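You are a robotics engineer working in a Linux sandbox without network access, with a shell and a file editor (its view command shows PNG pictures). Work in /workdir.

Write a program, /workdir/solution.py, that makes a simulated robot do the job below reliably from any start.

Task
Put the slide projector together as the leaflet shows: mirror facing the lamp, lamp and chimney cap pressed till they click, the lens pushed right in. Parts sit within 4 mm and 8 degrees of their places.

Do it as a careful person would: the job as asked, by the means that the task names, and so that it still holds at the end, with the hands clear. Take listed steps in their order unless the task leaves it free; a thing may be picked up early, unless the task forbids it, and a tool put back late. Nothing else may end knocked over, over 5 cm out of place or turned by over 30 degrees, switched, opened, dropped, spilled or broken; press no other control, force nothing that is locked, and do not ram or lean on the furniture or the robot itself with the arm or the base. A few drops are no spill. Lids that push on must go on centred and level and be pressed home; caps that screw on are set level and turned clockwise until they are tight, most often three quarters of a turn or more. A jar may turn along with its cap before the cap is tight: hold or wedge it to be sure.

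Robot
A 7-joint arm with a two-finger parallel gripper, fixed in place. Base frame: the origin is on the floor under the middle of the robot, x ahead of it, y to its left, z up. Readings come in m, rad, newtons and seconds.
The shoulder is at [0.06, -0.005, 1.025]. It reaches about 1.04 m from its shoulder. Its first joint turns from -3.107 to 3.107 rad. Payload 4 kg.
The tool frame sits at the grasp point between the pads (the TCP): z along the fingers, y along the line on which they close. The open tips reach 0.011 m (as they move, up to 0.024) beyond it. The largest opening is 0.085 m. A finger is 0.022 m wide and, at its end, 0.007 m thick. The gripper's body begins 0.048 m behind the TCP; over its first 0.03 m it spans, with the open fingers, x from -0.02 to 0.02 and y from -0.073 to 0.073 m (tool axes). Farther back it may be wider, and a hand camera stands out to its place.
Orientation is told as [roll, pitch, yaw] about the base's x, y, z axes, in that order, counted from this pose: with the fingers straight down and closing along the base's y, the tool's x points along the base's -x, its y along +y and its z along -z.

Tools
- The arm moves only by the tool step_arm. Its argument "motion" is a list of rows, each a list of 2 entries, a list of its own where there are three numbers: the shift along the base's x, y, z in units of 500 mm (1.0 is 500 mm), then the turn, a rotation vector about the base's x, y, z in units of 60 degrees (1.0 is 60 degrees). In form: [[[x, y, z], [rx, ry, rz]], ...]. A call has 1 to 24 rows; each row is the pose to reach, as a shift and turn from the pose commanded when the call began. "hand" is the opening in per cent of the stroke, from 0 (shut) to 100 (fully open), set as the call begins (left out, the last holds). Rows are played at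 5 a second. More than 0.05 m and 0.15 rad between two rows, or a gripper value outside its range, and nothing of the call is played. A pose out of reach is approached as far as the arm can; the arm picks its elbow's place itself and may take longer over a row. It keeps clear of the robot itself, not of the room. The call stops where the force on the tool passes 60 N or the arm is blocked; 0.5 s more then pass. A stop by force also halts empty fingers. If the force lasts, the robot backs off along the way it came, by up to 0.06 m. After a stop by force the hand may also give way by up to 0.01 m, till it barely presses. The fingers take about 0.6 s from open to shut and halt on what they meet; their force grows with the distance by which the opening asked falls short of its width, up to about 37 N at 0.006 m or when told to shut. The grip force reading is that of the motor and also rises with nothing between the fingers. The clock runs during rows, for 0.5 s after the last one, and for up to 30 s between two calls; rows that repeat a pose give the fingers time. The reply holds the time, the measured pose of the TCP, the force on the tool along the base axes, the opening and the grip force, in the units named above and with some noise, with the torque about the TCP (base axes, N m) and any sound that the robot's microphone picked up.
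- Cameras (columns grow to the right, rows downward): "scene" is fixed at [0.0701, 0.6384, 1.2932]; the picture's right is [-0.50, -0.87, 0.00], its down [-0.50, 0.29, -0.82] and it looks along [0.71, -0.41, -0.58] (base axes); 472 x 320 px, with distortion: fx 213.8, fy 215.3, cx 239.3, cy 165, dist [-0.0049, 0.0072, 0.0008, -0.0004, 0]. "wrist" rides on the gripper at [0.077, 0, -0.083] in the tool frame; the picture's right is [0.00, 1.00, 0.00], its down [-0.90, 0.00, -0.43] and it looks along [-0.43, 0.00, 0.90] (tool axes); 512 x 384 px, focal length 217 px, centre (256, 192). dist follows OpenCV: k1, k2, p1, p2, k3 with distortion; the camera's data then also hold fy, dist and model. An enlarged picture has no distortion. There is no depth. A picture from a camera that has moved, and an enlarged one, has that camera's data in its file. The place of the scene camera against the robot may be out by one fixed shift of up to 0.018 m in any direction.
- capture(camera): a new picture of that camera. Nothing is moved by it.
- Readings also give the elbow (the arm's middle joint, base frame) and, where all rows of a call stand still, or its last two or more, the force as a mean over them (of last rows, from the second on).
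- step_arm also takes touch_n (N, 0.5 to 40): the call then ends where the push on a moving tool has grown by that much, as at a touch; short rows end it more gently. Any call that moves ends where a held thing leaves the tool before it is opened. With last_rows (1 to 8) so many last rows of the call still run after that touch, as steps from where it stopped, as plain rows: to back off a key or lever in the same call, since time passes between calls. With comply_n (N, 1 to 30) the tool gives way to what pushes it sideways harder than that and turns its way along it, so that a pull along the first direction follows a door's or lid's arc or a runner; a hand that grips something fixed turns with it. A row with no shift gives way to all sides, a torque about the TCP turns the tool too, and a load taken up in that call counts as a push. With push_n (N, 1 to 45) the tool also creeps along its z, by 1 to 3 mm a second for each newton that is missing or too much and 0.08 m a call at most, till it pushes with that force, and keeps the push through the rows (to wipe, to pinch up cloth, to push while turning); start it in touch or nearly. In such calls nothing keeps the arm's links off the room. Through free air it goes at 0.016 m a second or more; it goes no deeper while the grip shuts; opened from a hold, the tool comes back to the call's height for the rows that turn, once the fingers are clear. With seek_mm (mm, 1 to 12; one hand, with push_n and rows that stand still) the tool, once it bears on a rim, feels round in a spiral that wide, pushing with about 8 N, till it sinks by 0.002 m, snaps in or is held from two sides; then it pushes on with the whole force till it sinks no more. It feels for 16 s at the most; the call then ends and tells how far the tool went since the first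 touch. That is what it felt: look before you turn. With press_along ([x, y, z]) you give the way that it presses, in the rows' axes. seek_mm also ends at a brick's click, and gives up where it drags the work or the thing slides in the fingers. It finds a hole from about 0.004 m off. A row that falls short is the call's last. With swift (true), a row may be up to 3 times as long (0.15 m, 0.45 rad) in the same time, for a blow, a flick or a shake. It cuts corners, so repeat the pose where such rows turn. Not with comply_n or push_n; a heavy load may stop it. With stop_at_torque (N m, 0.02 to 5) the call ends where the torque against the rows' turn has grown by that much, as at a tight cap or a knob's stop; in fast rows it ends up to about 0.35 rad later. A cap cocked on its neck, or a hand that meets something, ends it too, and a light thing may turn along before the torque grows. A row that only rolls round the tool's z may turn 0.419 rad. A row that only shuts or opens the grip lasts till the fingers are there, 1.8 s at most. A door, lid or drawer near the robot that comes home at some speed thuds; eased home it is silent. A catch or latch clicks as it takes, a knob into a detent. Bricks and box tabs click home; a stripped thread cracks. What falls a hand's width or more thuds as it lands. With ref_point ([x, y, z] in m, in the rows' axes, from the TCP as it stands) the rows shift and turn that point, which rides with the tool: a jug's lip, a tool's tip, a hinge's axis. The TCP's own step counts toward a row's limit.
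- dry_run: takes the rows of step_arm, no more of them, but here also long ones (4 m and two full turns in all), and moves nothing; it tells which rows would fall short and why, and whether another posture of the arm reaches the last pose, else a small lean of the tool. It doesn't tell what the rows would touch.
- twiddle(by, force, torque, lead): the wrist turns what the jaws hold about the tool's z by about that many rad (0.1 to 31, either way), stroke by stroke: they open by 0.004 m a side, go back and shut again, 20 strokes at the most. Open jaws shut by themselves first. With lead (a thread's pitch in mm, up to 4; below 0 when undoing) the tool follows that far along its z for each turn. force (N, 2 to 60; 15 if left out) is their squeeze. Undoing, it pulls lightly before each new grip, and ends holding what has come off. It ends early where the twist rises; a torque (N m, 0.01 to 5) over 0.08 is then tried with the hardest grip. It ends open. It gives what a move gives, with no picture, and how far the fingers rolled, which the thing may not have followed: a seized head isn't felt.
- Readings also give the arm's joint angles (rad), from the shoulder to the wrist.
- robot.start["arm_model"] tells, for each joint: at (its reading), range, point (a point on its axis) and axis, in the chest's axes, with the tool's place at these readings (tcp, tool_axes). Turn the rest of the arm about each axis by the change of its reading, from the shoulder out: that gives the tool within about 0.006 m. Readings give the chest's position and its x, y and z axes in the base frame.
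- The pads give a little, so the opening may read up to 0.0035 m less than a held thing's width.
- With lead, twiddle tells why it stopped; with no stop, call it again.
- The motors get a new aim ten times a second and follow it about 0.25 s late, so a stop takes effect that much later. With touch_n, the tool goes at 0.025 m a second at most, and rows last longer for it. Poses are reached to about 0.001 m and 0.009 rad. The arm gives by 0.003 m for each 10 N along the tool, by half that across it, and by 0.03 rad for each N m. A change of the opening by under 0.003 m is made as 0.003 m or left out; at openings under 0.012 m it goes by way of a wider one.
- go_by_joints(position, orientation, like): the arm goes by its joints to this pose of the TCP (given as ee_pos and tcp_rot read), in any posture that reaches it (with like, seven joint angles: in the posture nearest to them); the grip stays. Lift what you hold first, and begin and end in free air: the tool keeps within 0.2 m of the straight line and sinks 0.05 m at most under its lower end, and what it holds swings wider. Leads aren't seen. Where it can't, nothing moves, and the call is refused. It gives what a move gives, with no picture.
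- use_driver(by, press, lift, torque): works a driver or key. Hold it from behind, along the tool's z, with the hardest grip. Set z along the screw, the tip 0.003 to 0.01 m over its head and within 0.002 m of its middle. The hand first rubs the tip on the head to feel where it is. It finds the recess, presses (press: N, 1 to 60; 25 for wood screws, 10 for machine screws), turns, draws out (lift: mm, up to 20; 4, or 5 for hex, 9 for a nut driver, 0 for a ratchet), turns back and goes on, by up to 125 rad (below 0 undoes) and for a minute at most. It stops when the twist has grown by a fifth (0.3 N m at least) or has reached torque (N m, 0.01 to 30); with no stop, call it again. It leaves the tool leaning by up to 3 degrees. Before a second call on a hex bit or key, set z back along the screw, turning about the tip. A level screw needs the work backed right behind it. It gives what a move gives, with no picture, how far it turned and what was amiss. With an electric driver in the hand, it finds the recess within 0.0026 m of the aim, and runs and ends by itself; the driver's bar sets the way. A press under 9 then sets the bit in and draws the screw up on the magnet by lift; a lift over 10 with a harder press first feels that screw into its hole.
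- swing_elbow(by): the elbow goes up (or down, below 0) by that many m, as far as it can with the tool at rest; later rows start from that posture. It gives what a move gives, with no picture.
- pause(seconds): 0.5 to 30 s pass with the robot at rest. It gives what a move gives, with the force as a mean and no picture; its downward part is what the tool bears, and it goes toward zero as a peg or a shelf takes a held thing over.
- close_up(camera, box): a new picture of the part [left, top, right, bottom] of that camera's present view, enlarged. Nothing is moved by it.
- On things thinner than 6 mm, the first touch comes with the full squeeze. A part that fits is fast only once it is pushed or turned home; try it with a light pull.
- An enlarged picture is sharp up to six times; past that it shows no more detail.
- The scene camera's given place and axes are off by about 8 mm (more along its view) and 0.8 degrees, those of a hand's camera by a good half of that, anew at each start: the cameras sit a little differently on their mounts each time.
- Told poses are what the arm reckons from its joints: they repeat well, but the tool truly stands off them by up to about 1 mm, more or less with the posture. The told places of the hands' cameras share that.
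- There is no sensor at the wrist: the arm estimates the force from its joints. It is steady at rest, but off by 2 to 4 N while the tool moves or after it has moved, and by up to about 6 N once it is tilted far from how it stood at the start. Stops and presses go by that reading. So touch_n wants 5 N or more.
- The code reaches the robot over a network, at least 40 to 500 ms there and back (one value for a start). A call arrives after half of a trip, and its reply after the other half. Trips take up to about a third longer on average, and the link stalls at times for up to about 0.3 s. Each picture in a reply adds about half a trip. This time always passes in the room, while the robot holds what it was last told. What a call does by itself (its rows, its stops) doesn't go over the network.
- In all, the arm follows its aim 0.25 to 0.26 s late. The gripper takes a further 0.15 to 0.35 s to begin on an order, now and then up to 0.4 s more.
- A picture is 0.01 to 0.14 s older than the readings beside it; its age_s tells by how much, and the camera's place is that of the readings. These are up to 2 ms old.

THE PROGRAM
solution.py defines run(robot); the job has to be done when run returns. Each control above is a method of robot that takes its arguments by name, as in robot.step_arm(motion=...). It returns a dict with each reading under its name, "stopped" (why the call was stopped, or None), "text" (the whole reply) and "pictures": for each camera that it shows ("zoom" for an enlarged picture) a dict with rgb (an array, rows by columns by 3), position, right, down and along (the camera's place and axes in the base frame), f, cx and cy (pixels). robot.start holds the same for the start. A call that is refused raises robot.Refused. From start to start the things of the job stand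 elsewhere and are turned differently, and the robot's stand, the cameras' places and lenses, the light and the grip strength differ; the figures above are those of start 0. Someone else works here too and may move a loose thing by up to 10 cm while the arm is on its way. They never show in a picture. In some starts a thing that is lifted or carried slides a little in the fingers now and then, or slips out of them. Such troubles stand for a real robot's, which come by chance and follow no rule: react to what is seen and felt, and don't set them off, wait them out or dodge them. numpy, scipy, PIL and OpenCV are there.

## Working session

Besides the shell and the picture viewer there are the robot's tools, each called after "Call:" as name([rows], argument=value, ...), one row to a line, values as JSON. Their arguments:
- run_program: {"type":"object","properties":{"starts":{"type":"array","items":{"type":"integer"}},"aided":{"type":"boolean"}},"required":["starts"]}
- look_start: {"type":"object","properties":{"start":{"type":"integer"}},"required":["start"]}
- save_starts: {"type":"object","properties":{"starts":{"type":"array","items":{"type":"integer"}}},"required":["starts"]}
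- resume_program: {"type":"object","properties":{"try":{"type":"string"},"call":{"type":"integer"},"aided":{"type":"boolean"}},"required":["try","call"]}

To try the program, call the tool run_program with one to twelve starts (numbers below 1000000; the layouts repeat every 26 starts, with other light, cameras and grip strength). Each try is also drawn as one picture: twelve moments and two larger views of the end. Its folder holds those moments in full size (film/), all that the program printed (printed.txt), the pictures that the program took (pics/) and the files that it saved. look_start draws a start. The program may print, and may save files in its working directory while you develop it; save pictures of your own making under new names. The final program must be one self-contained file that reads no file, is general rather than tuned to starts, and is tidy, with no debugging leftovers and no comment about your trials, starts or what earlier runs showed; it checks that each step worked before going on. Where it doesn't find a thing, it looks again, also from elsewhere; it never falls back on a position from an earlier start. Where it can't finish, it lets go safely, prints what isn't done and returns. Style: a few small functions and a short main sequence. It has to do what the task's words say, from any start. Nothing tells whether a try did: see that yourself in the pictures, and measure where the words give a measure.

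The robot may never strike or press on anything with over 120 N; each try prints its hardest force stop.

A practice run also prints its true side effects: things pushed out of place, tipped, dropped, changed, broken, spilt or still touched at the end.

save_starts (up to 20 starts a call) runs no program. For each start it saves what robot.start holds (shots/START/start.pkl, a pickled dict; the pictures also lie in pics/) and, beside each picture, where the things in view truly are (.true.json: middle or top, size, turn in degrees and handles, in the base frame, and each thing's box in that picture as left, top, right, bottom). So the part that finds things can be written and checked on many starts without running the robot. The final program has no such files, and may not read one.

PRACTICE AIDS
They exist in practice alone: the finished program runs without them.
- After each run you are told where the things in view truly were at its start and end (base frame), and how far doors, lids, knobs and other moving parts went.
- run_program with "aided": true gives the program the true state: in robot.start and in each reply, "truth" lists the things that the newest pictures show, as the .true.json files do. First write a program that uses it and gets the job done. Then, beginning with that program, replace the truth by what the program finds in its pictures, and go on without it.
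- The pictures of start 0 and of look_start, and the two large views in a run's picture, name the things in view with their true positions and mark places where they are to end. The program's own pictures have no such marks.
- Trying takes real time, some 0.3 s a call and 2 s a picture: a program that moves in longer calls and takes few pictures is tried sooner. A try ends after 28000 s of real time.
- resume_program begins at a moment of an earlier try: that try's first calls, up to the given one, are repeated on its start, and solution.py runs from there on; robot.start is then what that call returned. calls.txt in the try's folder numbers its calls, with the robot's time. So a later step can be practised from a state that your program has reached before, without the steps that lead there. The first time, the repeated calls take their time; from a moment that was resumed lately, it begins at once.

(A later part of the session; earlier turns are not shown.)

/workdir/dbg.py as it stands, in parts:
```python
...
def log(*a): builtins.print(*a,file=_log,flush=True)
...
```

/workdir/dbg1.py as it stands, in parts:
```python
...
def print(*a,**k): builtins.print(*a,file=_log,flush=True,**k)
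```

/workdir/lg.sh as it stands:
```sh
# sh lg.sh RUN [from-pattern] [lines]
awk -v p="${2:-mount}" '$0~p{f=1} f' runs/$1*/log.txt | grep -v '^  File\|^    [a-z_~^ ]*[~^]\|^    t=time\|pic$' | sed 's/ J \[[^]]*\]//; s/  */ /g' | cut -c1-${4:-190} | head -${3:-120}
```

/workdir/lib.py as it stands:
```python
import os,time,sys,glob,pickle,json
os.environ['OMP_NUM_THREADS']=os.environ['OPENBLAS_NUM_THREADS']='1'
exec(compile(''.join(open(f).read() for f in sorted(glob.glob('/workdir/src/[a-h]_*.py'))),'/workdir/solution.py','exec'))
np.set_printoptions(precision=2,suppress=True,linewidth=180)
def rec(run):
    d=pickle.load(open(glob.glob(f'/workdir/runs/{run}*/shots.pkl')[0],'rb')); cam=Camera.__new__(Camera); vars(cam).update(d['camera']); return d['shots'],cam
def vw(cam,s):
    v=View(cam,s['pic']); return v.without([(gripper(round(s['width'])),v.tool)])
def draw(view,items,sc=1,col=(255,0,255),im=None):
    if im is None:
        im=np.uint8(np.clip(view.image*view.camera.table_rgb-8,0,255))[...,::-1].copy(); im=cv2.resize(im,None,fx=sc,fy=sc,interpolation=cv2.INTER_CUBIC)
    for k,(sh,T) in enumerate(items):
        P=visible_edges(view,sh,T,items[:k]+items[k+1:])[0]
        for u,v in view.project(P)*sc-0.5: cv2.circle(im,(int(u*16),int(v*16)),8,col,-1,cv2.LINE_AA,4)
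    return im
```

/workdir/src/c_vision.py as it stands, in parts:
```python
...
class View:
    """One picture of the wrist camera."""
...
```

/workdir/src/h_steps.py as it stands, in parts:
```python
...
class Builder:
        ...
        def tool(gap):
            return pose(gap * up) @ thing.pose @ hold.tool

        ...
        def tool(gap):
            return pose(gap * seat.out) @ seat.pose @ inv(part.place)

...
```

View /workdir/m1.png

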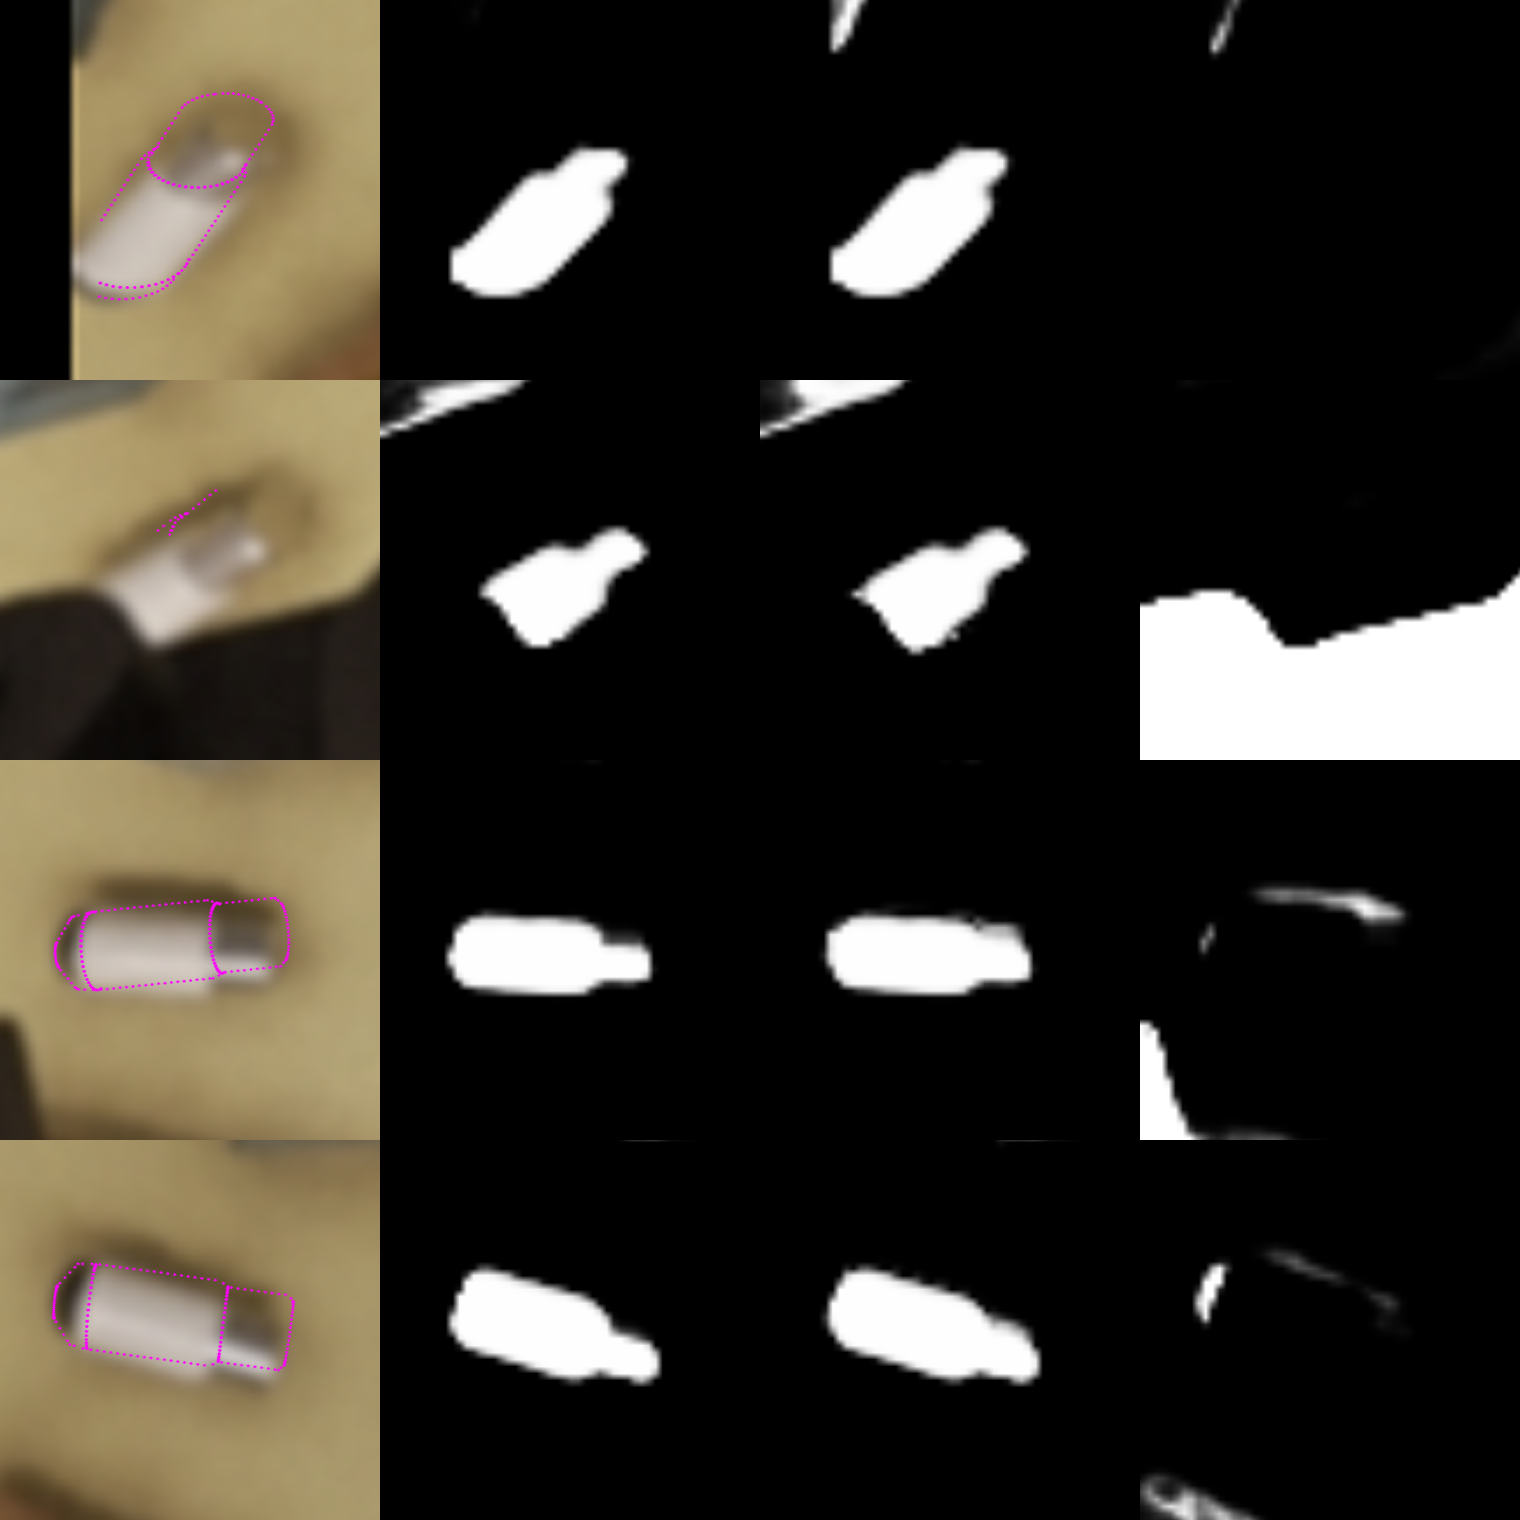

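```bash
cd /workdir; sh lg.sh 025_start13 "== chimney" 115 170
```

```text
== chimney cap (342s real)
 plan chimney cap True (48, 0.0, array([-0.2, -0.2, -1. ]), 'hood', np.float64(0.14)) 0.2s
 pick
 #130 275.0s 2 hand=72.7 [584.7 118.2 882.7] [ 0. 32. -107.] F [ 0. 1.4 -2.5] w 61.9
 #131 279.5s 17 [546.2 -10.4 888.5] [ -7. -8. 140.] F [2.1 2.8 0.6] w 61.9
 #132 283.6s 17 [ 511.1 -132.9 893.6] [-0. 15. 32.] F [ 0.8 2.7 -0.9] w 62.4
 #133 286.0s swing_elbow by=0.2 [ 510.3 -132.6 893.7] [-0. 15. 32.] F [ 0. 3.3 -1.9] w 62.4 out of reach, approached as far as the arm can: row 1
 fit 0.48 [-0.8 2.1 -0. -0. -0. 0.1] 287 base
 seen base err [-0.6 1.1 0.4] yaw 0.0 tilt 0.0/0 0.2s
 fit 0.55 [ 1.7 2.3 0. -0. -0. 0.5] 707 slide block
 seen slide block err [-0.1 -0.4 -4.6] yaw 0.0 tilt 0.0/0 0.3s
 fit 0.58 [ 1.9 1.7 -0. -0. 0. 0. ] 58 chimney cap
 seen chimney cap err [-0.6 -0.9 0.6] yaw -100.1 tilt 0.1/0 0.1s
 fit 0.58 [ 0.1 0. -0. -0. 0. -0.3] 58 chimney cap
 seen chimney cap err [-0.5 -0.9 0.6] yaw -100.4 tilt 0.1/0 0.1s
 #135 292.1s 4 touch_n=14 [ 512.2 -130.3 795.4] [-0. 15. 32.] F [0.4 1.7 0.7] w 62.4
 fit 0.73 [ 0.6 0.5 -0. -0. 0. 0.8] 63 chimney cap
 seen chimney cap err [ 0.1 -0.3 0.6] yaw -99.6 tilt 0.1/0 0.1s
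 #137 294.9s 3 touch_n=10 [ 512.8 -130.4 765.4] [-0. 15. 32.] F [-0.7 1.5 -0.1] w 61.9
 #138 297.0s 2 hand=0.0 [ 513. -130.4 765.8] [-0. 15. 32.] F [-0.4 1.7 -0.2] w 47.3
 #139 298.7s 5 [ 513.2 -130.3 789.7] [-0. 15. 32.] F [ 0.4 1.2 -1.1] w 47.3
 /pick 
 put
 #140 303.2s 15 [493.9 -60. 919.6] [ -0. 0. 113.] F [ 0.2 -1.3 -0.4] w 47.3
 #141 306.9s 15 [495.6 39. 919.1] [ 0. 0. -127.] F [0. 0.7 0.1] w 47.3
 #142 310.7s 15 [589.5 125.6 899.3] [ 0. 15. -47.] F [-0.6 0.4 -3.1] w 47.3
 #143 313.4s swing_elbow by=0.2 [589.3 125.6 899.1] [ 0. 15. -47.] F [ 1.4 1.4 -0.5] w 47.3 out of reach, approached as far as the arm can: row 1
 fit 0.80 [ 0.8 -1.5 0. 0. 0. 0.2] 285 base
 seen base err [ 0.2 -0.4 0.4] yaw 0.2 tilt 0.0/0 0.3s
 fit 0.64 [-0.8 0.3 0. 0. -0. -0.2] 127 optics block
 seen optics block err [ 0.6 -0.7 -0.2] yaw -0.1 tilt 0.0/0 0.1s
 fit 0.80 [ 0. -0. 0. 0. 0. 0.] 285 base
 seen base err [ 0.2 -0.4 0.4] yaw 0.2 tilt 0.0/0 0.3s
 fit 0.80 [ 0.4 -0.2 0. -0. -0.3 -0. ] 146 hood
 seen hood err [ 0.5 -0.2 -0.4] yaw 0.2 tilt 0.3/0 0.2s
 fit 0.67 [-0.8 -0.1 0.6 -0.1 -1.1 -0.4] 44 chimney cap
 hold chimney cap slid [ 0.2 -0.4 -0.7] err [-0.8 0.3 1.3] .4] yaw -98.7 tilt 1.1/0
 #145 316.1s 2 touch_n=14 [589.2 124.7 896.5] [ -0. 16. -47.] F [ 1.4 1.7 -0.6] w 47.3
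 fit 0.72 [-0.8 -0.1 0.5 -0.2 -1.3 -0.5] 94 chimney cap
 hold chimney cap slid [ 0.3 -0.9 -0.1] err [-0.9 0.7 0.7] .9] yaw -98.6 tilt 0.4/1
 fit 0.72 [-0.1 0.2 0. 0. 0. -0. ] 271 base
 seen base err [ 0.2 -0.3 0.4] yaw 0.2 tilt 0.0/0 0.3s
 fit 0.80 [ 0.1 -0.1 0. 0.1 -0. 0.1] 131 hood
 seen hood err [ 0.5 -0.2 -0.4] yaw 0.3 tilt 0.3/0 0.2s
 #147 318.6s 2 touch_n=8 [589.4 124.6 885.1] [ -0. 16. -47.] F [1.7 1.7 0.7] w 47.3
 insert
 #148 320.2s 2 touch_n=7 [589.6 124.2 873.5] [ -0. 16. -47.] F [0.3 1.6 0.5] w 47.3 stopped in row 2: the force on the tool changed by as much as was asked; the commanded
 #149 322.5s 8 push_n=10 [590.1 123.9 873.4] [ -0. 16. -47.] F [-1.7 0.7 9.5] w 47.3
 #150 324.9s 8 push_n=20 [590.2 123.9 873. ] [ 0. 16. -47.] F [-3. -0.1 19.2] w 47.3
 #151 327.2s 8 push_n=30 [590. 123.7 871.8] [ 0. 16. -47.] F [-7.6 -0.1 29.6] w 47.3 heard: snap
 /insert [ 0.4 -1.3 0.2]
 #152 329.2s 2 hand=71.9 [590.5 123.9 871.3] [ -0. 16. -47.] F [ 0.1 0.2 -0.8] w 60.8
 #153 330.8s 4 [589.3 123.8 888.4] [ -0. 16. -47.] F [-0.3 1.6 -2.2] w 60.8
 /put 
 inspect
 fit 0.68 [ 0. 0.7 0. 0. 0. -0. ] 327 base
 seen base err [0.2 0.4 0.4] yaw 0.2 tilt 0.0/0 0.4s
 fit 0.74 [-0. 0.1 0. 0.2 0.1 0.1] 190 hood
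 seen hood err [ 0.6 0.6 -0.4] yaw 0.3 tilt 0.3/0 0.2s
 fit 0.73 [ 0. -0. 0.7 -0.1 -0.1 0. ] 63 chimney cap
 seen chimney cap err [ 0.7 -0.3 -0.5] yaw -98.4 tilt 0.4/0 0.1s
 /inspect 
 INSTALLED chimney cap [ 0.5 -0.5 0.2] True
== slide carrier (405s real)
 plan slide carrier True (12, 0.0, array([ 0., 0., -1.]), 'base', np.float64(0.0)) 0.2s
 pick
 #155 334.2s 2 hand=30.5 [590.8 122.7 894.8] [ 0. 16. -47.] F [-2.6 -1. 7.5] w 22.9
 #156 335.7s 19 [585.6 106.4 894.7] [ -2. 15. -54.] F [ 0.3 1.1 -1.4] w 25.5 stopped in row 3: the held thing left the tool; the commanded pose is now the measured one
 !! TROUBLE the arm stopped: stopped in row 3: the held thing left the tool; the commanded pose is now the measured one
 recover
 #157 337.1s 3 [586. 109.4 956.5] [ -1. 15. -54.] F [ 0.2 2.2 -0.5] w 25.5
 #158 338.8s 5 [ 500.6 91.6 1075.3] [ 0. 0. -54.] F [1.7 2. 0.1] w 25.5
 survey
 #159 341.0s 2 hand=100.0 [ 500.9 91.6 1075. ] [ 0. 0. -54.] F [ 1.4 2.1 -0.3] w 85.3
 #160 347.7s go_by_joints [ 481.3 -247.4 1125.8] [ 0. 20. 149.] F [ 1.1 2.7 -0.8] w 85.3
 #161 348.9s 2 [ 483. -247.9 1125.8] [ 0. 20. 150.] F [ 0.7 2.1 -1.5] w 85.3
 #163 351.0s 5 [ 620.2 -173.6 1138.7] [ 0. 32. 163.] F [-0.3 1.1 0.9] w 85.3
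 #165 354.1s 10 [ 619.7 174. 1138.3] [ 0. 32. -163.] F [ 0.3 -0.7 -1.3] w 85.3
 #167 356.4s 5 [ 482.2 247.4 1125.5] [ 0. 20. -150.] F [ 0.5 0. -0.1] w 85.3
 /survey 
 find base 0 True 0.38 [584.7 60.3 782.4] 0.3s
 find leaflet 0 True 0.42 [837.4 -20. 873.4] 0.2s
 find slide block 0 True 0.31 [ 526.4 -322.8 749.6] 0.1s
 find optics block 0 True 0.28 [464.2 344.4 749.6] 0.1s
 /recover 
== slide carrier (425s real)
 plan slide carrier True (12, 0.0, array([ 0., 0., -1.]), 'base', np.float64(0.0)) 0.0s
 pick
 #169 359.9s 2 hand=30.5 [ 482.5 247.3 1125.5] [ 0. 20. -150.] F [ 0.4 0. -0.1] w 25.5
 #170 363.9s 15 [ 500.2 -250.7 913.3] [ -0. -0. -174.] F [-2.1 1.9 -1.3] w 25.5
 fit 0.57 [ 0.5 1.6 0. -0. 0. -0.2] 204 base
 seen base err [0.3 0.9 0.4] yaw 0.2 tilt 0.0/0 0.2s
 fit 0.47 [ 0.1 0.2 0. 0. 0. -0. ] 691 slide block
 seen slide block err [ 0.6 -0.5 -4.4] yaw 0.0 tilt 0.1/0 0.3s
 fit 0.46 [ 0. 0. 0. 0. -0. 0.] 691 slide block
 seen slide block err [ 0.6 -0.5 -4.4] yaw 0.0 tilt 0.1/0 0.3s
 fit 0.59 [-0.2 0.2 -0. -0. 0. 0. ] 162 slide carrier
 seen slide carrier err [ 0.6 0.1 -0.2] yaw 0.1 tilt 0.1/0 0.1s
 #172 369.0s 3 touch_n=14 [ 500. -250.1 847.7] [ -0. -0. -174.] F [-0.1 3.1 -0.5] w 25.5
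 fit 0.42 [ 0.1 -0.1 0. 0. -0. 0. ] 481 slide block
 seen slide block err [ 0.6 -0.6 -4.3] yaw 0.0 tilt 0.1/0 0.3s
 fit 0.61 [-0.1 0. -0. -0.1 -0.1 -0. ] 154 slide carrier
 seen slide carrier err [ 0.6 0.1 -0.2] yaw 0.0 tilt 0.1/0 0.1s
 #174 372.1s 3 touch_n=10 [ 500.2 -250. 817.1] [ 0. 0. -174.] F [0.2 1. 2.5] w 25.5
 #175 373.9s 2 hand=0.0 [ 500.2 -250. 817.3] [ 0. 0. -174.] F [0. 0.8 2.9] w 12.0
 #176 375.7s 5 [ 499.9 -249.8 841.6] [ 0. 0. -174.] F [ 1.4 1.8 -2.8] w 12.0
 /pick 
 put
 #177 378.4s 8 [544.6 -2.6 963.3] [ 0. 0. 178.] F [ 1. 0. -1.5] w 12.0
 fit 0.62 [-0.7 -1.1 -0. -0. -0. 0.2] 494 base
 seen base err [-0.5 -0.2 0.4] yaw 0.4 tilt 0.0/0 0.4s
 fit 0.57 [-0.1 0.6 -0. -0. 0. -0. ] 328 slide block
 seen slide block err [ 0.5 -0. -4.3] yaw 0.0 tilt 0.1/0 0.2s
 fit 0.49 [-0.8 0.5 -0. 0. 0. 0.2] 293 optics block
 seen optics block err [ 0.4 -1.1 -0.4] yaw 0.1 tilt 0.0/0 0.2s
```

```bash
cd /workdir; grep -h -A2 '/insert' runs/025_start13/log.txt runs/025_start4/log.txt | grep -v '^--' | sed 's/ J \[[^]]*\]//; s/  */ /g' | cut -c1-150 | head -60; sed -n 148,158p runs/025_start13/calls.txt | cut -c1-300
```

```text
 /insert [ 0.4 -1.1 0.3]
 #35 94.6s 2 hand=45.4 [582.5 142.7 801.9] [ -1. 76. 102.] F [-1.1 -0.9 2.8] w 38.5
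 #36 96.1s 4 [581.9 142.3 826.8] [ -0. 75. 103.] F [-1.2 1. -0.9] w 38.5
 /insert [ 0.4 -0.6 0.2]
 #52 127.4s 2 hand=74.9 [587.5 160.1 822.2] [-0. 0. 88.] F [-0.6 1.3 1.7] w 64.0
 #53 128.9s 4 [587.1 160.6 857. ] [-0. 0. 88.] F [ 0.6 1.2 -1. ] w 64.0
 /insert [ 1.2 -0.2 0.7]
 #69 158.6s 2 hand=74.9 [585.2 90.1 824.5] [-0. 0. 88.] F [0.7 1.6 0. ] w 64.0
 #70 160.1s 4 [585.7 89.8 857.4] [-0. 1. 88.] F [ 1.2 0.3 -2.6] w 64.0
 /insert [ 0.4 -0.7 0.3]
 #86 189.7s 2 hand=74.9 [583.9 33.6 823.4] [-1. 0. 88.] F [ 2.2 1.4 -0.1] w 64.0
 #87 191.2s 4 [583.5 33.4 858.2] [-1. 0. 88.] F [ 1.3 1.1 -2.4] w 64.0
 /insert [ 1. -5.7 0.1]
 #106 228.1s 2 hand=74.9 [585. 62.8 818.5] [-0. 0. 88.] F [-1. 2.2 1.9] w 63.7
 #107 229.6s 4 [585.7 62. 838.3] [-0. 0. 88.] F [ 0.5 1.5 -1.9] w 63.7
 /insert [0.4 0.3 0.3]
 #127 271.0s 2 hand=63.7 [584.8 118.2 858.3] [ 0. 32. -107.] F [0.6 2.1 0.3] w 54.3
 #128 272.6s 4 [584.8 118.1 883. ] [ 0. 32. -107.] F [ 0.1 1.4 -2.5] w 54.3
 /insert [ 0.4 -1.3 0.2]
 #152 329.2s 2 hand=71.9 [590.5 123.9 871.3] [ -0. 16. -47.] F [ 0.1 0.2 -0.8] w 60.8
 #153 330.8s 4 [589.3 123.8 888.4] [ -0. 16. -47.] F [-0.3 1.6 -2.2] w 60.8
 /insert [0.3 1.3 3. ]
 #187 402.2s 2 hand=18.8 [544.2 -3.1 822.3] [ 1. 3. 178.] F [0.9 0.9 0.8] w 16.1
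 #188 403.9s 4 [542.8 -2.7 842.8] [ 1. 3. 178.] F [ 1.6 1.3 -1.8] w 16.1
 /insert [ 0.4 -0.2 1.5]
 #37 99.1s 2 hand=45.5 [581.9 8.3 800.2] [ -1. 77. 103.] F [-1.7 2.2 -1.9] w 39.1
 #38 100.7s 4 [581.3 7.6 818. ] [ 0. 76. 105.] F [-2.2 1.5 -2.2] w 39.1
 /insert [ 0.4 -0.7 0.4]
 #56 139.3s 2 hand=74.9 [615.1 -24.5 822.1] [ 0. -1. 150.] F [ 0.4 1.1 -0.6] w 63.5
 #57 140.8s 4 [614.7 -24.8 857.7] [ 0. -1. 150.] F [ 1.1 0.5 -1.4] w 63.5
 /insert [ 0.3 -0.6 0.2]
 #73 173.2s 2 hand=74.9 [555. 10.2 822.9] [ -0. -0. 150.] F [ 1.3 0. -0.5] w 63.9
 #74 174.8s 4 [555. 10.3 857.9] [ -0. -0. 150.] F [ 1.5 0.6 -2.1] w 63.9
 /insert [ 0.7 -1. 0.3]
 #90 207.2s 2 hand=74.9 [506.4 38.2 824.8] [ -0. 1. 150.] F [ 0.3 1.5 -1.9] w 63.9
 #91 208.8s 4 [507.2 37.7 858.7] [ -0. 1. 150.] F [ 1.3 1.3 -1.1] w 63.9
 /insert [ 1.1 -0.6 0.2]
 #108 242.8s 2 hand=74.9 [531.5 25.2 823.9] [ 0. -0. 150.] F [ 1.5 0.2 -1.5] w 63.5
 #109 244.4s 4 [531.3 24.5 854. ] [ 0. -0. 150.] F [-1.4 0.7 -0.8] w 63.5
 /insert [ 0.5 -0.8 0.2]
 #125 274.0s 2 hand=65.4 [586.3 -7.7 859.6] [ 0. 1. -120.] F [ 0.8 0.8 -1.4] w 55.2
 #126 275.5s 4 [586. -7.5 894.6] [ -0. 1. -120.] F [ 0.6 1.3 -2. ] w 55.2
 /insert [ 3.4 -0.4 0.7]
 #147 336.5s 2 hand=71.6 [584.9 -7.4 873.3] [ -0. 0. -147.] F [ 0.5 0.9 -1.9] w 60.8
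 #148 338.1s 4 [581.3 -10.2 894.1] [ -1. -1. -147.] F [-0.4 0.2 -1.4] w 60.8
 /insert [0.6 0.3 0.3]
 #180 401.6s 2 hand=18.9 [493.9 96.7 822.7] [ 0. 15. 59.] F [ 1.8 2.1 -0.1] w 16.1
 #181 403.1s 4 [494.1 96.7 844.9] [ 0. 15. 59.] F [-1.2 1. -2.4] w 16.1
 /insert [1. 1.7 0.5]
 #198 441.1s 2 hand=12.7 [472.6 58.5 834.5] [ 0. -0. 59.] F [ 1.3 -0.5 0.1] w 10.9
 #199 442.6s 4 [472.1 58.7 865. ] [ 0. -0. 59.] F [ 0.1 0.8 -2.2] w 10.9
 /insert [0.7 1.4 0.5]
 #216 481.1s 2 hand=19.7 [503.7 111.5 833.8] [ 0. -0. 60.] F [ 0.5 0.2 -0.4] w 16.7
 #217 482.7s 4 [503.4 111.8 864.3] [ 0. -0. 60.] F [0.6 1.7 0. ] w 16.7
 /insert [0.2 0.2 0.3]
 #236 529.9s 2 hand=63.0 [409.9 95.7 807.4] [ -0. 0. -30.] F [ 0.7 0.7 -0.9] w 53.6
 #237 531.5s 4 [413.4 93.5 842.6] [ 0. 0. -30.] F [ 0.7 -1. -1.1] w 53.6
148 320.2 s step_arm
149 322.5 s step_arm
150 324.9 s step_arm
151 327.2 s step_arm
152 329.2 s step_arm
153 330.8 s step_arm
154 331.0 s close_up
155 334.2 s step_arm
156 335.7 s step_arm
157 337.1 s step_arm
158 338.8 s step_arm
```

```bash
cd /workdir; sh lg.sh 025_start13 "#177 " 75 170 | grep -v "seen base\|block\| base$"
```

```text
 #177 378.4s 8 [544.6 -2.6 963.3] [ 0. 0. 178.] F [ 1. 0. -1.5] w 12.0
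 fit 0.58 [-3.2 -0.4 1. 0.6 -2.2 -0.2] 113 slide carrier
 hold slide carrier slid [-1.5 -0.2 -0.8] err [-0.6 0.1 1.8] -1.8] yaw 0.4 tilt 2.2/1
 #179 385.9s 4 touch_n=14 [544.2 -3.9 846.1] [ 0. 2. 178.] F [1.1 2.6 2.2] w 12.0
 fit 0.54 [-2.1 -0.8 -0.1 0.8 -0.3 -0.1] 222 slide carrier
 hold slide carrier slid [-1.5 -0.3 -1.6] err [-0.4 -0.1 1.5] -1.5] yaw 0.3 tilt 1.7/2
 #181 388.1s 2 touch_n=8 [546. -4.3 841. ] [ 1. 1. 179.] F [-1. 1.3 1.6] w 12.0
 insert
 #182 389.6s 2 touch_n=7 [546.7 -3.8 834.5] [ 1. 1. 179.] F [ 0.1 0.9 -1.2] w 12.0 stopped in row 1: the force on the tool changed by as much as was asked; the commanded 
 #183 393.1s 2 push_n=10 seek_mm=5 [542.6 -3.3 823.7] [ 1. 3. 178.] F [0.4 1.7 0.6] w 12.0 the tool went since the first touch: [-0.0032, 0.0005, -0.0068] stopped in row 
 #184 395.4s 8 push_n=10 [542.8 -3.3 823.6] [ 1. 3. 178.] F [-1.2 1.7 7.5] w 12.0
 #185 397.8s 8 push_n=20 [542.8 -3.5 823.5] [ 1. 3. 178.] F [-5.7 1.4 19.7] w 12.0
 #186 400.2s 8 push_n=30 [543.3 -3.5 822.2] [ 1. 3. 179.] F [-9. 1.6 28.8] w 12.0
 /insert [0.3 1.3 3. ]
 #187 402.2s 2 hand=18.8 [544.2 -3.1 822.3] [ 1. 3. 178.] F [0.9 0.9 0.8] w 16.1
 #188 403.9s 4 [542.8 -2.7 842.8] [ 1. 3. 178.] F [ 1.6 1.3 -1.8] w 16.1
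 /put 
 inspect
 fit 0.44 [-0.3 -0.2 1.9 -0.2 -0.6 -0.2] 162 slide carrier
 seen slide carrier err [-4.7 -0.2 -3.1] yaw 0.3 tilt 3.6/12 0.2s
 /inspect 
 press
 !! TROUBLE the fingers cannot get at the slide carrier
 recover
 #190 410.0s 4 [543.1 -2.6 953.9] [ 1. 3. 178.] F [ 0.6 1. -0.8] w 16.1
 #191 411.7s 5 [ 508.9 -2.2 1074.1] [ -0. 0. 179.] F [-0.4 1.5 -0.4] w 16.1
 survey
 #192 413.6s 2 hand=100.0 [ 509.7 -2. 1074. ] [ 0. -0. 179.] F [ 0.4 2. -0.4] w 85.3
 #193 415.9s go_by_joints [ 481.6 -248.1 1125.6] [ -0. 20. 150.] F [1.1 1.3 0.8] w 85.3
 #194 417.1s 2 [ 482.9 -247.2 1125.8] [ 0. 20. 150.] F [2.6 1.6 0.3] w 85.3
 #196 419.2s 5 [ 620.5 -173. 1138.8] [ 0. 32. 163.] F [-2.1 2.3 0.4] w 85.3
 #198 422.3s 10 [ 619.5 174.2 1138.9] [ 1. 32. -162.] F [ 0.3 1.6 -2.5] w 85.3
 #200 424.5s 5 [ 481.4 248.7 1125.6] [ 0. 20. -150.] F [1.1 1.5 0.2] w 85.3
 /survey 
 find base 0 True 0.31 [584.8 60.9 782.4] 0.4s
 find leaflet 0 True 0.44 [837.7 -19.8 873.3] 0.2s
 /recover 
== slide carrier (500s real)
 inspect
 fit 0.49 [ 1.4 0. 3.3 0.3 0.2 -4.3] 114 slide carrier
 seen slide carrier err [-2.9 -0. 0.2] yaw -4.2 tilt 3.4/12 0.1s
 /inspect 
 press
 #203 429.2s 2 hand=0.0 [ 482.1 248.4 1125.6] [ 0. 20. -150.] F [1. 1.5 0.1] w 0.0
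 #204 433.8s 18 [582. -7.4 914.1] [-3. 1. 99.] F [-0.4 3. 1. ] w 0.0
 #205 438.1s 4 touch_n=14 [582.2 -7.2 841.7] [-3. 1. 99.] F [-2.1 1.5 1.9] w 0.0 stopped in row 4: the force on the tool changed by as much as was asked; the commanded po
 !! TROUBLE the arm stopped: stopped in row 4: the force on the tool changed by as much as was asked; the commanded pose now lies on the row's line, as far along as the t
 recover
 #206 439.7s 4 [583.1 -7.3 954.9] [-3. 1. 99.] F [ 0.7 1.8 -1.8] w 0.0
 #207 441.4s 5 [ 509.7 -6.6 1076. ] [-0. 0. 99.] F [ 1.4 1.1 -0.7] w 0.0
 survey
 #208 443.4s 2 hand=100.0 [ 510.2 -6.3 1074.6] [-0. 0. 99.] F [ 0.4 2.3 -1.3] w 85.3
 #209 448.3s go_by_joints [ 482.3 -247.7 1126. ] [ -0. 20. 149.] F [ 1.4 2.1 -0.5] w 85.3
 #210 449.5s 2 [ 482. -247.7 1124.9] [ 0. 20. 150.] F [ 1.7 1.9 -0.3] w 85.3
 #212 451.7s 5 [ 619.8 -173. 1139. ] [ 0. 32. 163.] F [-2.1 2.3 0.2] w 85.3
 #214 454.9s 10 [ 619.2 174.2 1138.7] [ 0. 32. -163.] F [-0.5 2. 0.9] w 85.3
 #216 457.0s 5 [ 481.4 248.1 1126.1] [ 0. 20. -149.] F [ 1.4 1.2 -1.1] w 85.3
 /survey 
 find base 0 True 0.30 [584.9 60.6 782.5] 0.5s
```

```bash
cd /workdir; cat > t2.py <<'E'
from lib import *
import re
for run in ('025_start13','025_start4'):
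    shots,cam=rec(run); L=open(f'runs/{run}/log.txt').read().split('\n'); calls={int(l.split()[0][1:]):l for l in L if l.startswith('  #')}
    for i,l in enumerate(L):
        if '/insert' in l:
            n=int(L[i+1].split()[0][1:]); o=[]
            for k in range(n-1,n+4):
                if k not in calls: continue
                if ' pic' in calls[k][:12]: s=[s for s in shots if s['call']==k][0]; o.append('pic %.1f'%View(cam,s['pic']).tool[2,3])
                else: o.append(' '.join(calls[k].split('[')[0].split()[2:])+' %s'%re.findall(r'\[([^]]*)\]',calls[k])[0].split()[2]+' F%s'%re.findall(r'\[([^]]*)\]',calls[k])[2].split()[2])
            print(n,' | '.join(o))
E
python3 t2.py; grep -h "    hold " runs/02[45]*/log.txt | awk '{$1="";print}' | sed 's/\] err/ /; s/[][]/ /g; s/ slid /,/' | python3 -c "
import sys,numpy as np,collections
d=collections.defaultdict(list)
for l in sys.stdin:
    n,r=l.split(','); d[n.strip()].append([float(x) for x in r.split()[:6]])
np.set_printoptions(precision=1,suppress=True)
for n,v in d.items(): v=np.array(v); print(n,len(v),'slid',v[:,:3].mean(0),v[:,:3].std(0),'err',v[:,3:].mean(0),v[:,3:].std(0))
"
```

```text
35 8 push_n=20 801.9 F19.1 | 2 hand=45.4 801.9 F2.8 | 4 826.8 F-0.9 | pic 826.8 | 2 hand=74.2 826.8 F-1.
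52 2 touch_n=7 823.5 F3.8 | 2 hand=74.9 822.2 F1.7 | 4 857. F-1. | pic 856.6 | 2 hand=74.2 857.1 F-1.
69 2 touch_n=7 824.5 F4.6 | 2 hand=74.9 824.5 F0. | 4 857.4 F-2.6 | pic 857.0 | 2 hand=74.2 857.1 F-2.5
86 2 touch_n=7 824.3 F2.2 | 2 hand=74.9 823.4 F-0.1 | 4 858.2 F-2.4 | pic 857.8 | 2 hand=74.2 858. F-2.4
106 8 push_n=30 818.6 F27.4 | 2 hand=74.9 818.5 F1.9 | 4 838.3 F-1.9 | pic 838.0 | 2 hand=63.3 838.2 F-1.9
127 8 push_n=20 858.3 F20. | 2 hand=63.7 858.3 F0.3 | 4 883. F-2.5 | pic 883.2 | 2 hand=72.7 882.7 F-2.5
152 8 push_n=30 871.8 F29.6 | 2 hand=71.9 871.3 F-0.8 | 4 888.4 F-2.2 | pic 888.4 | 2 hand=30.5 894.8 F7.5
187 8 push_n=30 822.2 F28.8 | 2 hand=18.8 822.3 F0.8 | 4 842.8 F-1.8 | pic 842.5 | 4 953.9 F-0.8
37 8 push_n=30 800.2 F29.3 | 2 hand=45.5 800.2 F-1.9 | 4 818. F-2.2 | pic 817.9 | 2 hand=74.2 817.8 F-2.2
56 2 touch_n=7 823.5 F1.9 | 2 hand=74.9 822.1 F-0.6 | 4 857.7 F-1.4 | pic 857.2 | 2 hand=74.2 857.5 F-1.6
73 2 touch_n=7 824. F1.4 | 2 hand=74.9 822.9 F-0.5 | 4 857.9 F-2.1 | pic 857.9 | 2 hand=74.2 857.7 F-2.1
90 2 touch_n=7 824.8 F0.9 | 2 hand=74.9 824.8 F-1.9 | 4 858.7 F-1.1 | pic 858.3 | 2 hand=74.2 858.4 F-1.2
108 8 push_n=10 823.8 F8.7 | 2 hand=74.9 823.9 F-1.5 | 4 854. F-0.8 | pic 853.8 | 2 hand=63.3 853.8 F-0.7
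125 2 touch_n=7 859.6 F-3.2 | 2 hand=65.4 859.6 F-1.4 | 4 894.6 F-2. | pic 894.5 | 2 hand=72.7 894.6 F-1.8
147 8 push_n=20 873.2 F21. | 2 hand=71.6 873.3 F-1.9 | 4 894.1 F-1.4 | pic 893.5 | 3 947.4 F-2.1
180 8 push_n=30 822.7 F28.2 | 2 hand=18.9 822.7 F-0.1 | 4 844.9 F-2.4 | pic 844.8 | 2 hand=19.9 844.7 F-2.2
198 8 push_n=10 834.5 F11.7 | 2 hand=12.7 834.5 F0.1 | 4 865. F-2.2 | pic 864.7 | 2 hand=19.9 864.8 F-2.2
216 8 push_n=10 833.8 F10.1 | 2 hand=19.7 833.8 F-0.4 | 4 864.3 F0. | pic 864.3 | 2 hand=62.7 864.1 F0.
236 2 touch_n=10 807.5 F1.1 | 2 hand=63.0 807.4 F-0.9 | 4 842.6 F-1.1 | pic 842.6 | 4 949.8 F-2.6
lamp 16 slid [-0.8  0.1  0.4] [1.1 0.9 0.5] err [-0.2  0.   0.6] [1.3 0.9 0.9]
mirror 10 slid [-0.2  0.4 -0.8] [0.6 1.  0.5] err [-0.2 -0.2  0.8] [0.5 0.8 0.6]
rear condenser 10 slid [-0.5  0.1  0.2] [0.4 0.6 1.6] err [-0.2  0.   0.7] [0.6 0.7 1. ]
front condenser 10 slid [-0.5  0.6 -0.5] [0.5 0.7 0.5] err [-0.2 -0.3  1.2] [0.4 0.7 0.5]
heat filter 10 slid [-0.2  0.4 -0.4] [0.4 1.  0.4] err [-0.  -0.2  0.4] [0.3 0.9 0.4]
hood 8 slid [-0.9 -0.3 -0.2] [0.7 0.6 0.7] err [ 0.9  0.3 -0.2] [0.6 0.7 0.7]
chimney cap 8 slid [-0.7 -0.1  0.4] [1.  0.6 0.6] err [0.2 0.1 0.3] [0.9 0.7 0.5]
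slide carrier 8 slid [-1.3 -0.2 -0.6] [0.6 0.4 0.6] err [0.1 0.3 0.9] [0.7 0.4 0.8]
first slide 6 slid [-0.8 -0.1 -0.4] [0.6 0.3 0.3] err [ 1.2  0.2 -0.7] [0.4 0.3 0.7]
second slide 6 slid [-1.  -0.1 -0.9] [0.4 0.6 0.5] err [1.  0.2 0.2] [0.3 0.6 0.9]
lens 6 slid [-0.7  0.4  0.2] [0.6 1.  0.3] err [ 0.3 -0.2  0.3] [0.3 0.8 0.6]
```

```bash
cd /workdir; cat runs/025_start4/printed.txt | cut -c1-1500; ls runs/025_start4/film runs/025_start4/pics | head -24; ls runs/025_start4/pics | tail -4; python3 - <<'E'
from lib import *
shots,cam=rec('025_start4')
for t in shots[-1]['truth']: print(t)
E
```

```text
Trouble: the chimney cap does not sit right
runs/025_start4/film:
00_0s.png
01_36s.png
02_73s.png
03_99s.png
04_119s.png
05_155s.png
06_187s.png
07_241s.png
08_285s.png
09_370s.png
10_434s.png
11_536s.png

runs/025_start4/pics:
000_scene.json
000_scene.png
000_wrist.json
000_wrist.png
005_wrist.json
005_wrist.png
007_wrist.json
007_wrist.png
010_wrist.json
270_zoom.json
270_zoom.png
276_zoom.json
276_zoom.png
{'name': 'projector base', 'centre': [0.529, 0.025, 0.782], 'size': [0.25, 0.104, 0.084], 'yaw': 150.0, 'tilt': 0, 'foot_top_z': [0.74, 0.824]}
{'name': 'lamp mirror', 'centre': [0.615, -0.026, 0.783], 'size': [0.008, 0.05, 0.071], 'yaw': 150.0, 'tilt': 0, 'foot_top_z': [0.748, 0.819]}
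{'name': 'condenser lens', 'centre': [0.555, 0.01, 0.784], 'size': [0.008, 0.05, 0.071], 'yaw': 149.0, 'tilt': 0, 'foot_top_z': [0.748, 0.819]}
{'name': 'heat filter', 'centre': [0.532, 0.024, 0.784], 'size': [0.008, 0.05, 0.071], 'yaw': 150.0, 'tilt': 1, 'foot_top_z': [0.748, 0.819]}
{'name': 'condenser lens', 'centre': [0.506, 0.038, 0.784], 'size': [0.008, 0.05, 0.071], 'yaw': 150.0, 'tilt': 0, 'foot_top_z': [0.748, 0.819]}
{'name': 'lamp hood', 'centre': [0.561, 0.006, 0.809], 'size': [0.159, 0.08, 0.09], 'yaw': 150.0, 'tilt': 0, 'foot_top_z': [0.764, 0.854]}
{'name': 'slide carrier', 'centre': [0.488, 0.085, 0.777], 'size': [0.012, 0.126, 0.058], 'yaw': 149.0, 'tilt': 0, 'foot_top_z': [0.748, 0.806]}
{'name': 'mountain slide', 'centre': [0.473, 0.059, 0.794], 'size': [0.003, 0.05, 0.05], 'yaw': 149.0, 'tilt': 0, 'foot_top_z': [0.769, 0.819]}
{'name': 'mountain slide', 'centre': [0.504, 0.112, 0.794], 'size': [0.003, 0.05, 0.05], 'yaw': 149.0, 'tilt': 0, 'foot_top_z': [0.769, 0.819]}
{'name': 'projection lens', 'centre': [0.43, 0.083, 0.793], 'size': [0.058, 0.04, 0.04], 'yaw': 150.0, 'tilt': 1, 'foot_top_z': [0.773, 0.814]}
{'name': 'projector lamp', 'centre': [0.586, -0.008, 0.784], 'size': [0.025, 0.025, 0.071], 'yaw': 105.0, 'tilt': 0, 'foot_top_z': [0.748, 0.819]}
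{'name': 'chimney cap', 'centre': [0.586, -0.009, 0.858], 'size': [0.048, 0.048, 0.023], 'yaw': -22.0, 'tilt': 0, 'foot_top_z': [0.846, 0.869]}
{'name': 'optics block', 'centre': [0.494, 0.397, 0.75], 'size': [0.2, 0.08, 0.02], 'yaw': -124.0, 'tilt': 0, 'foot_top_z': [0.74, 0.76]}
{'name': 'slide block', 'centre': [0.509, -0.275, 0.754], 'size': [0.2, 0.11, 0.028], 'yaw': -119.0, 'tilt': 0, 'foot_top_z': [0.74, 0.768]}
```

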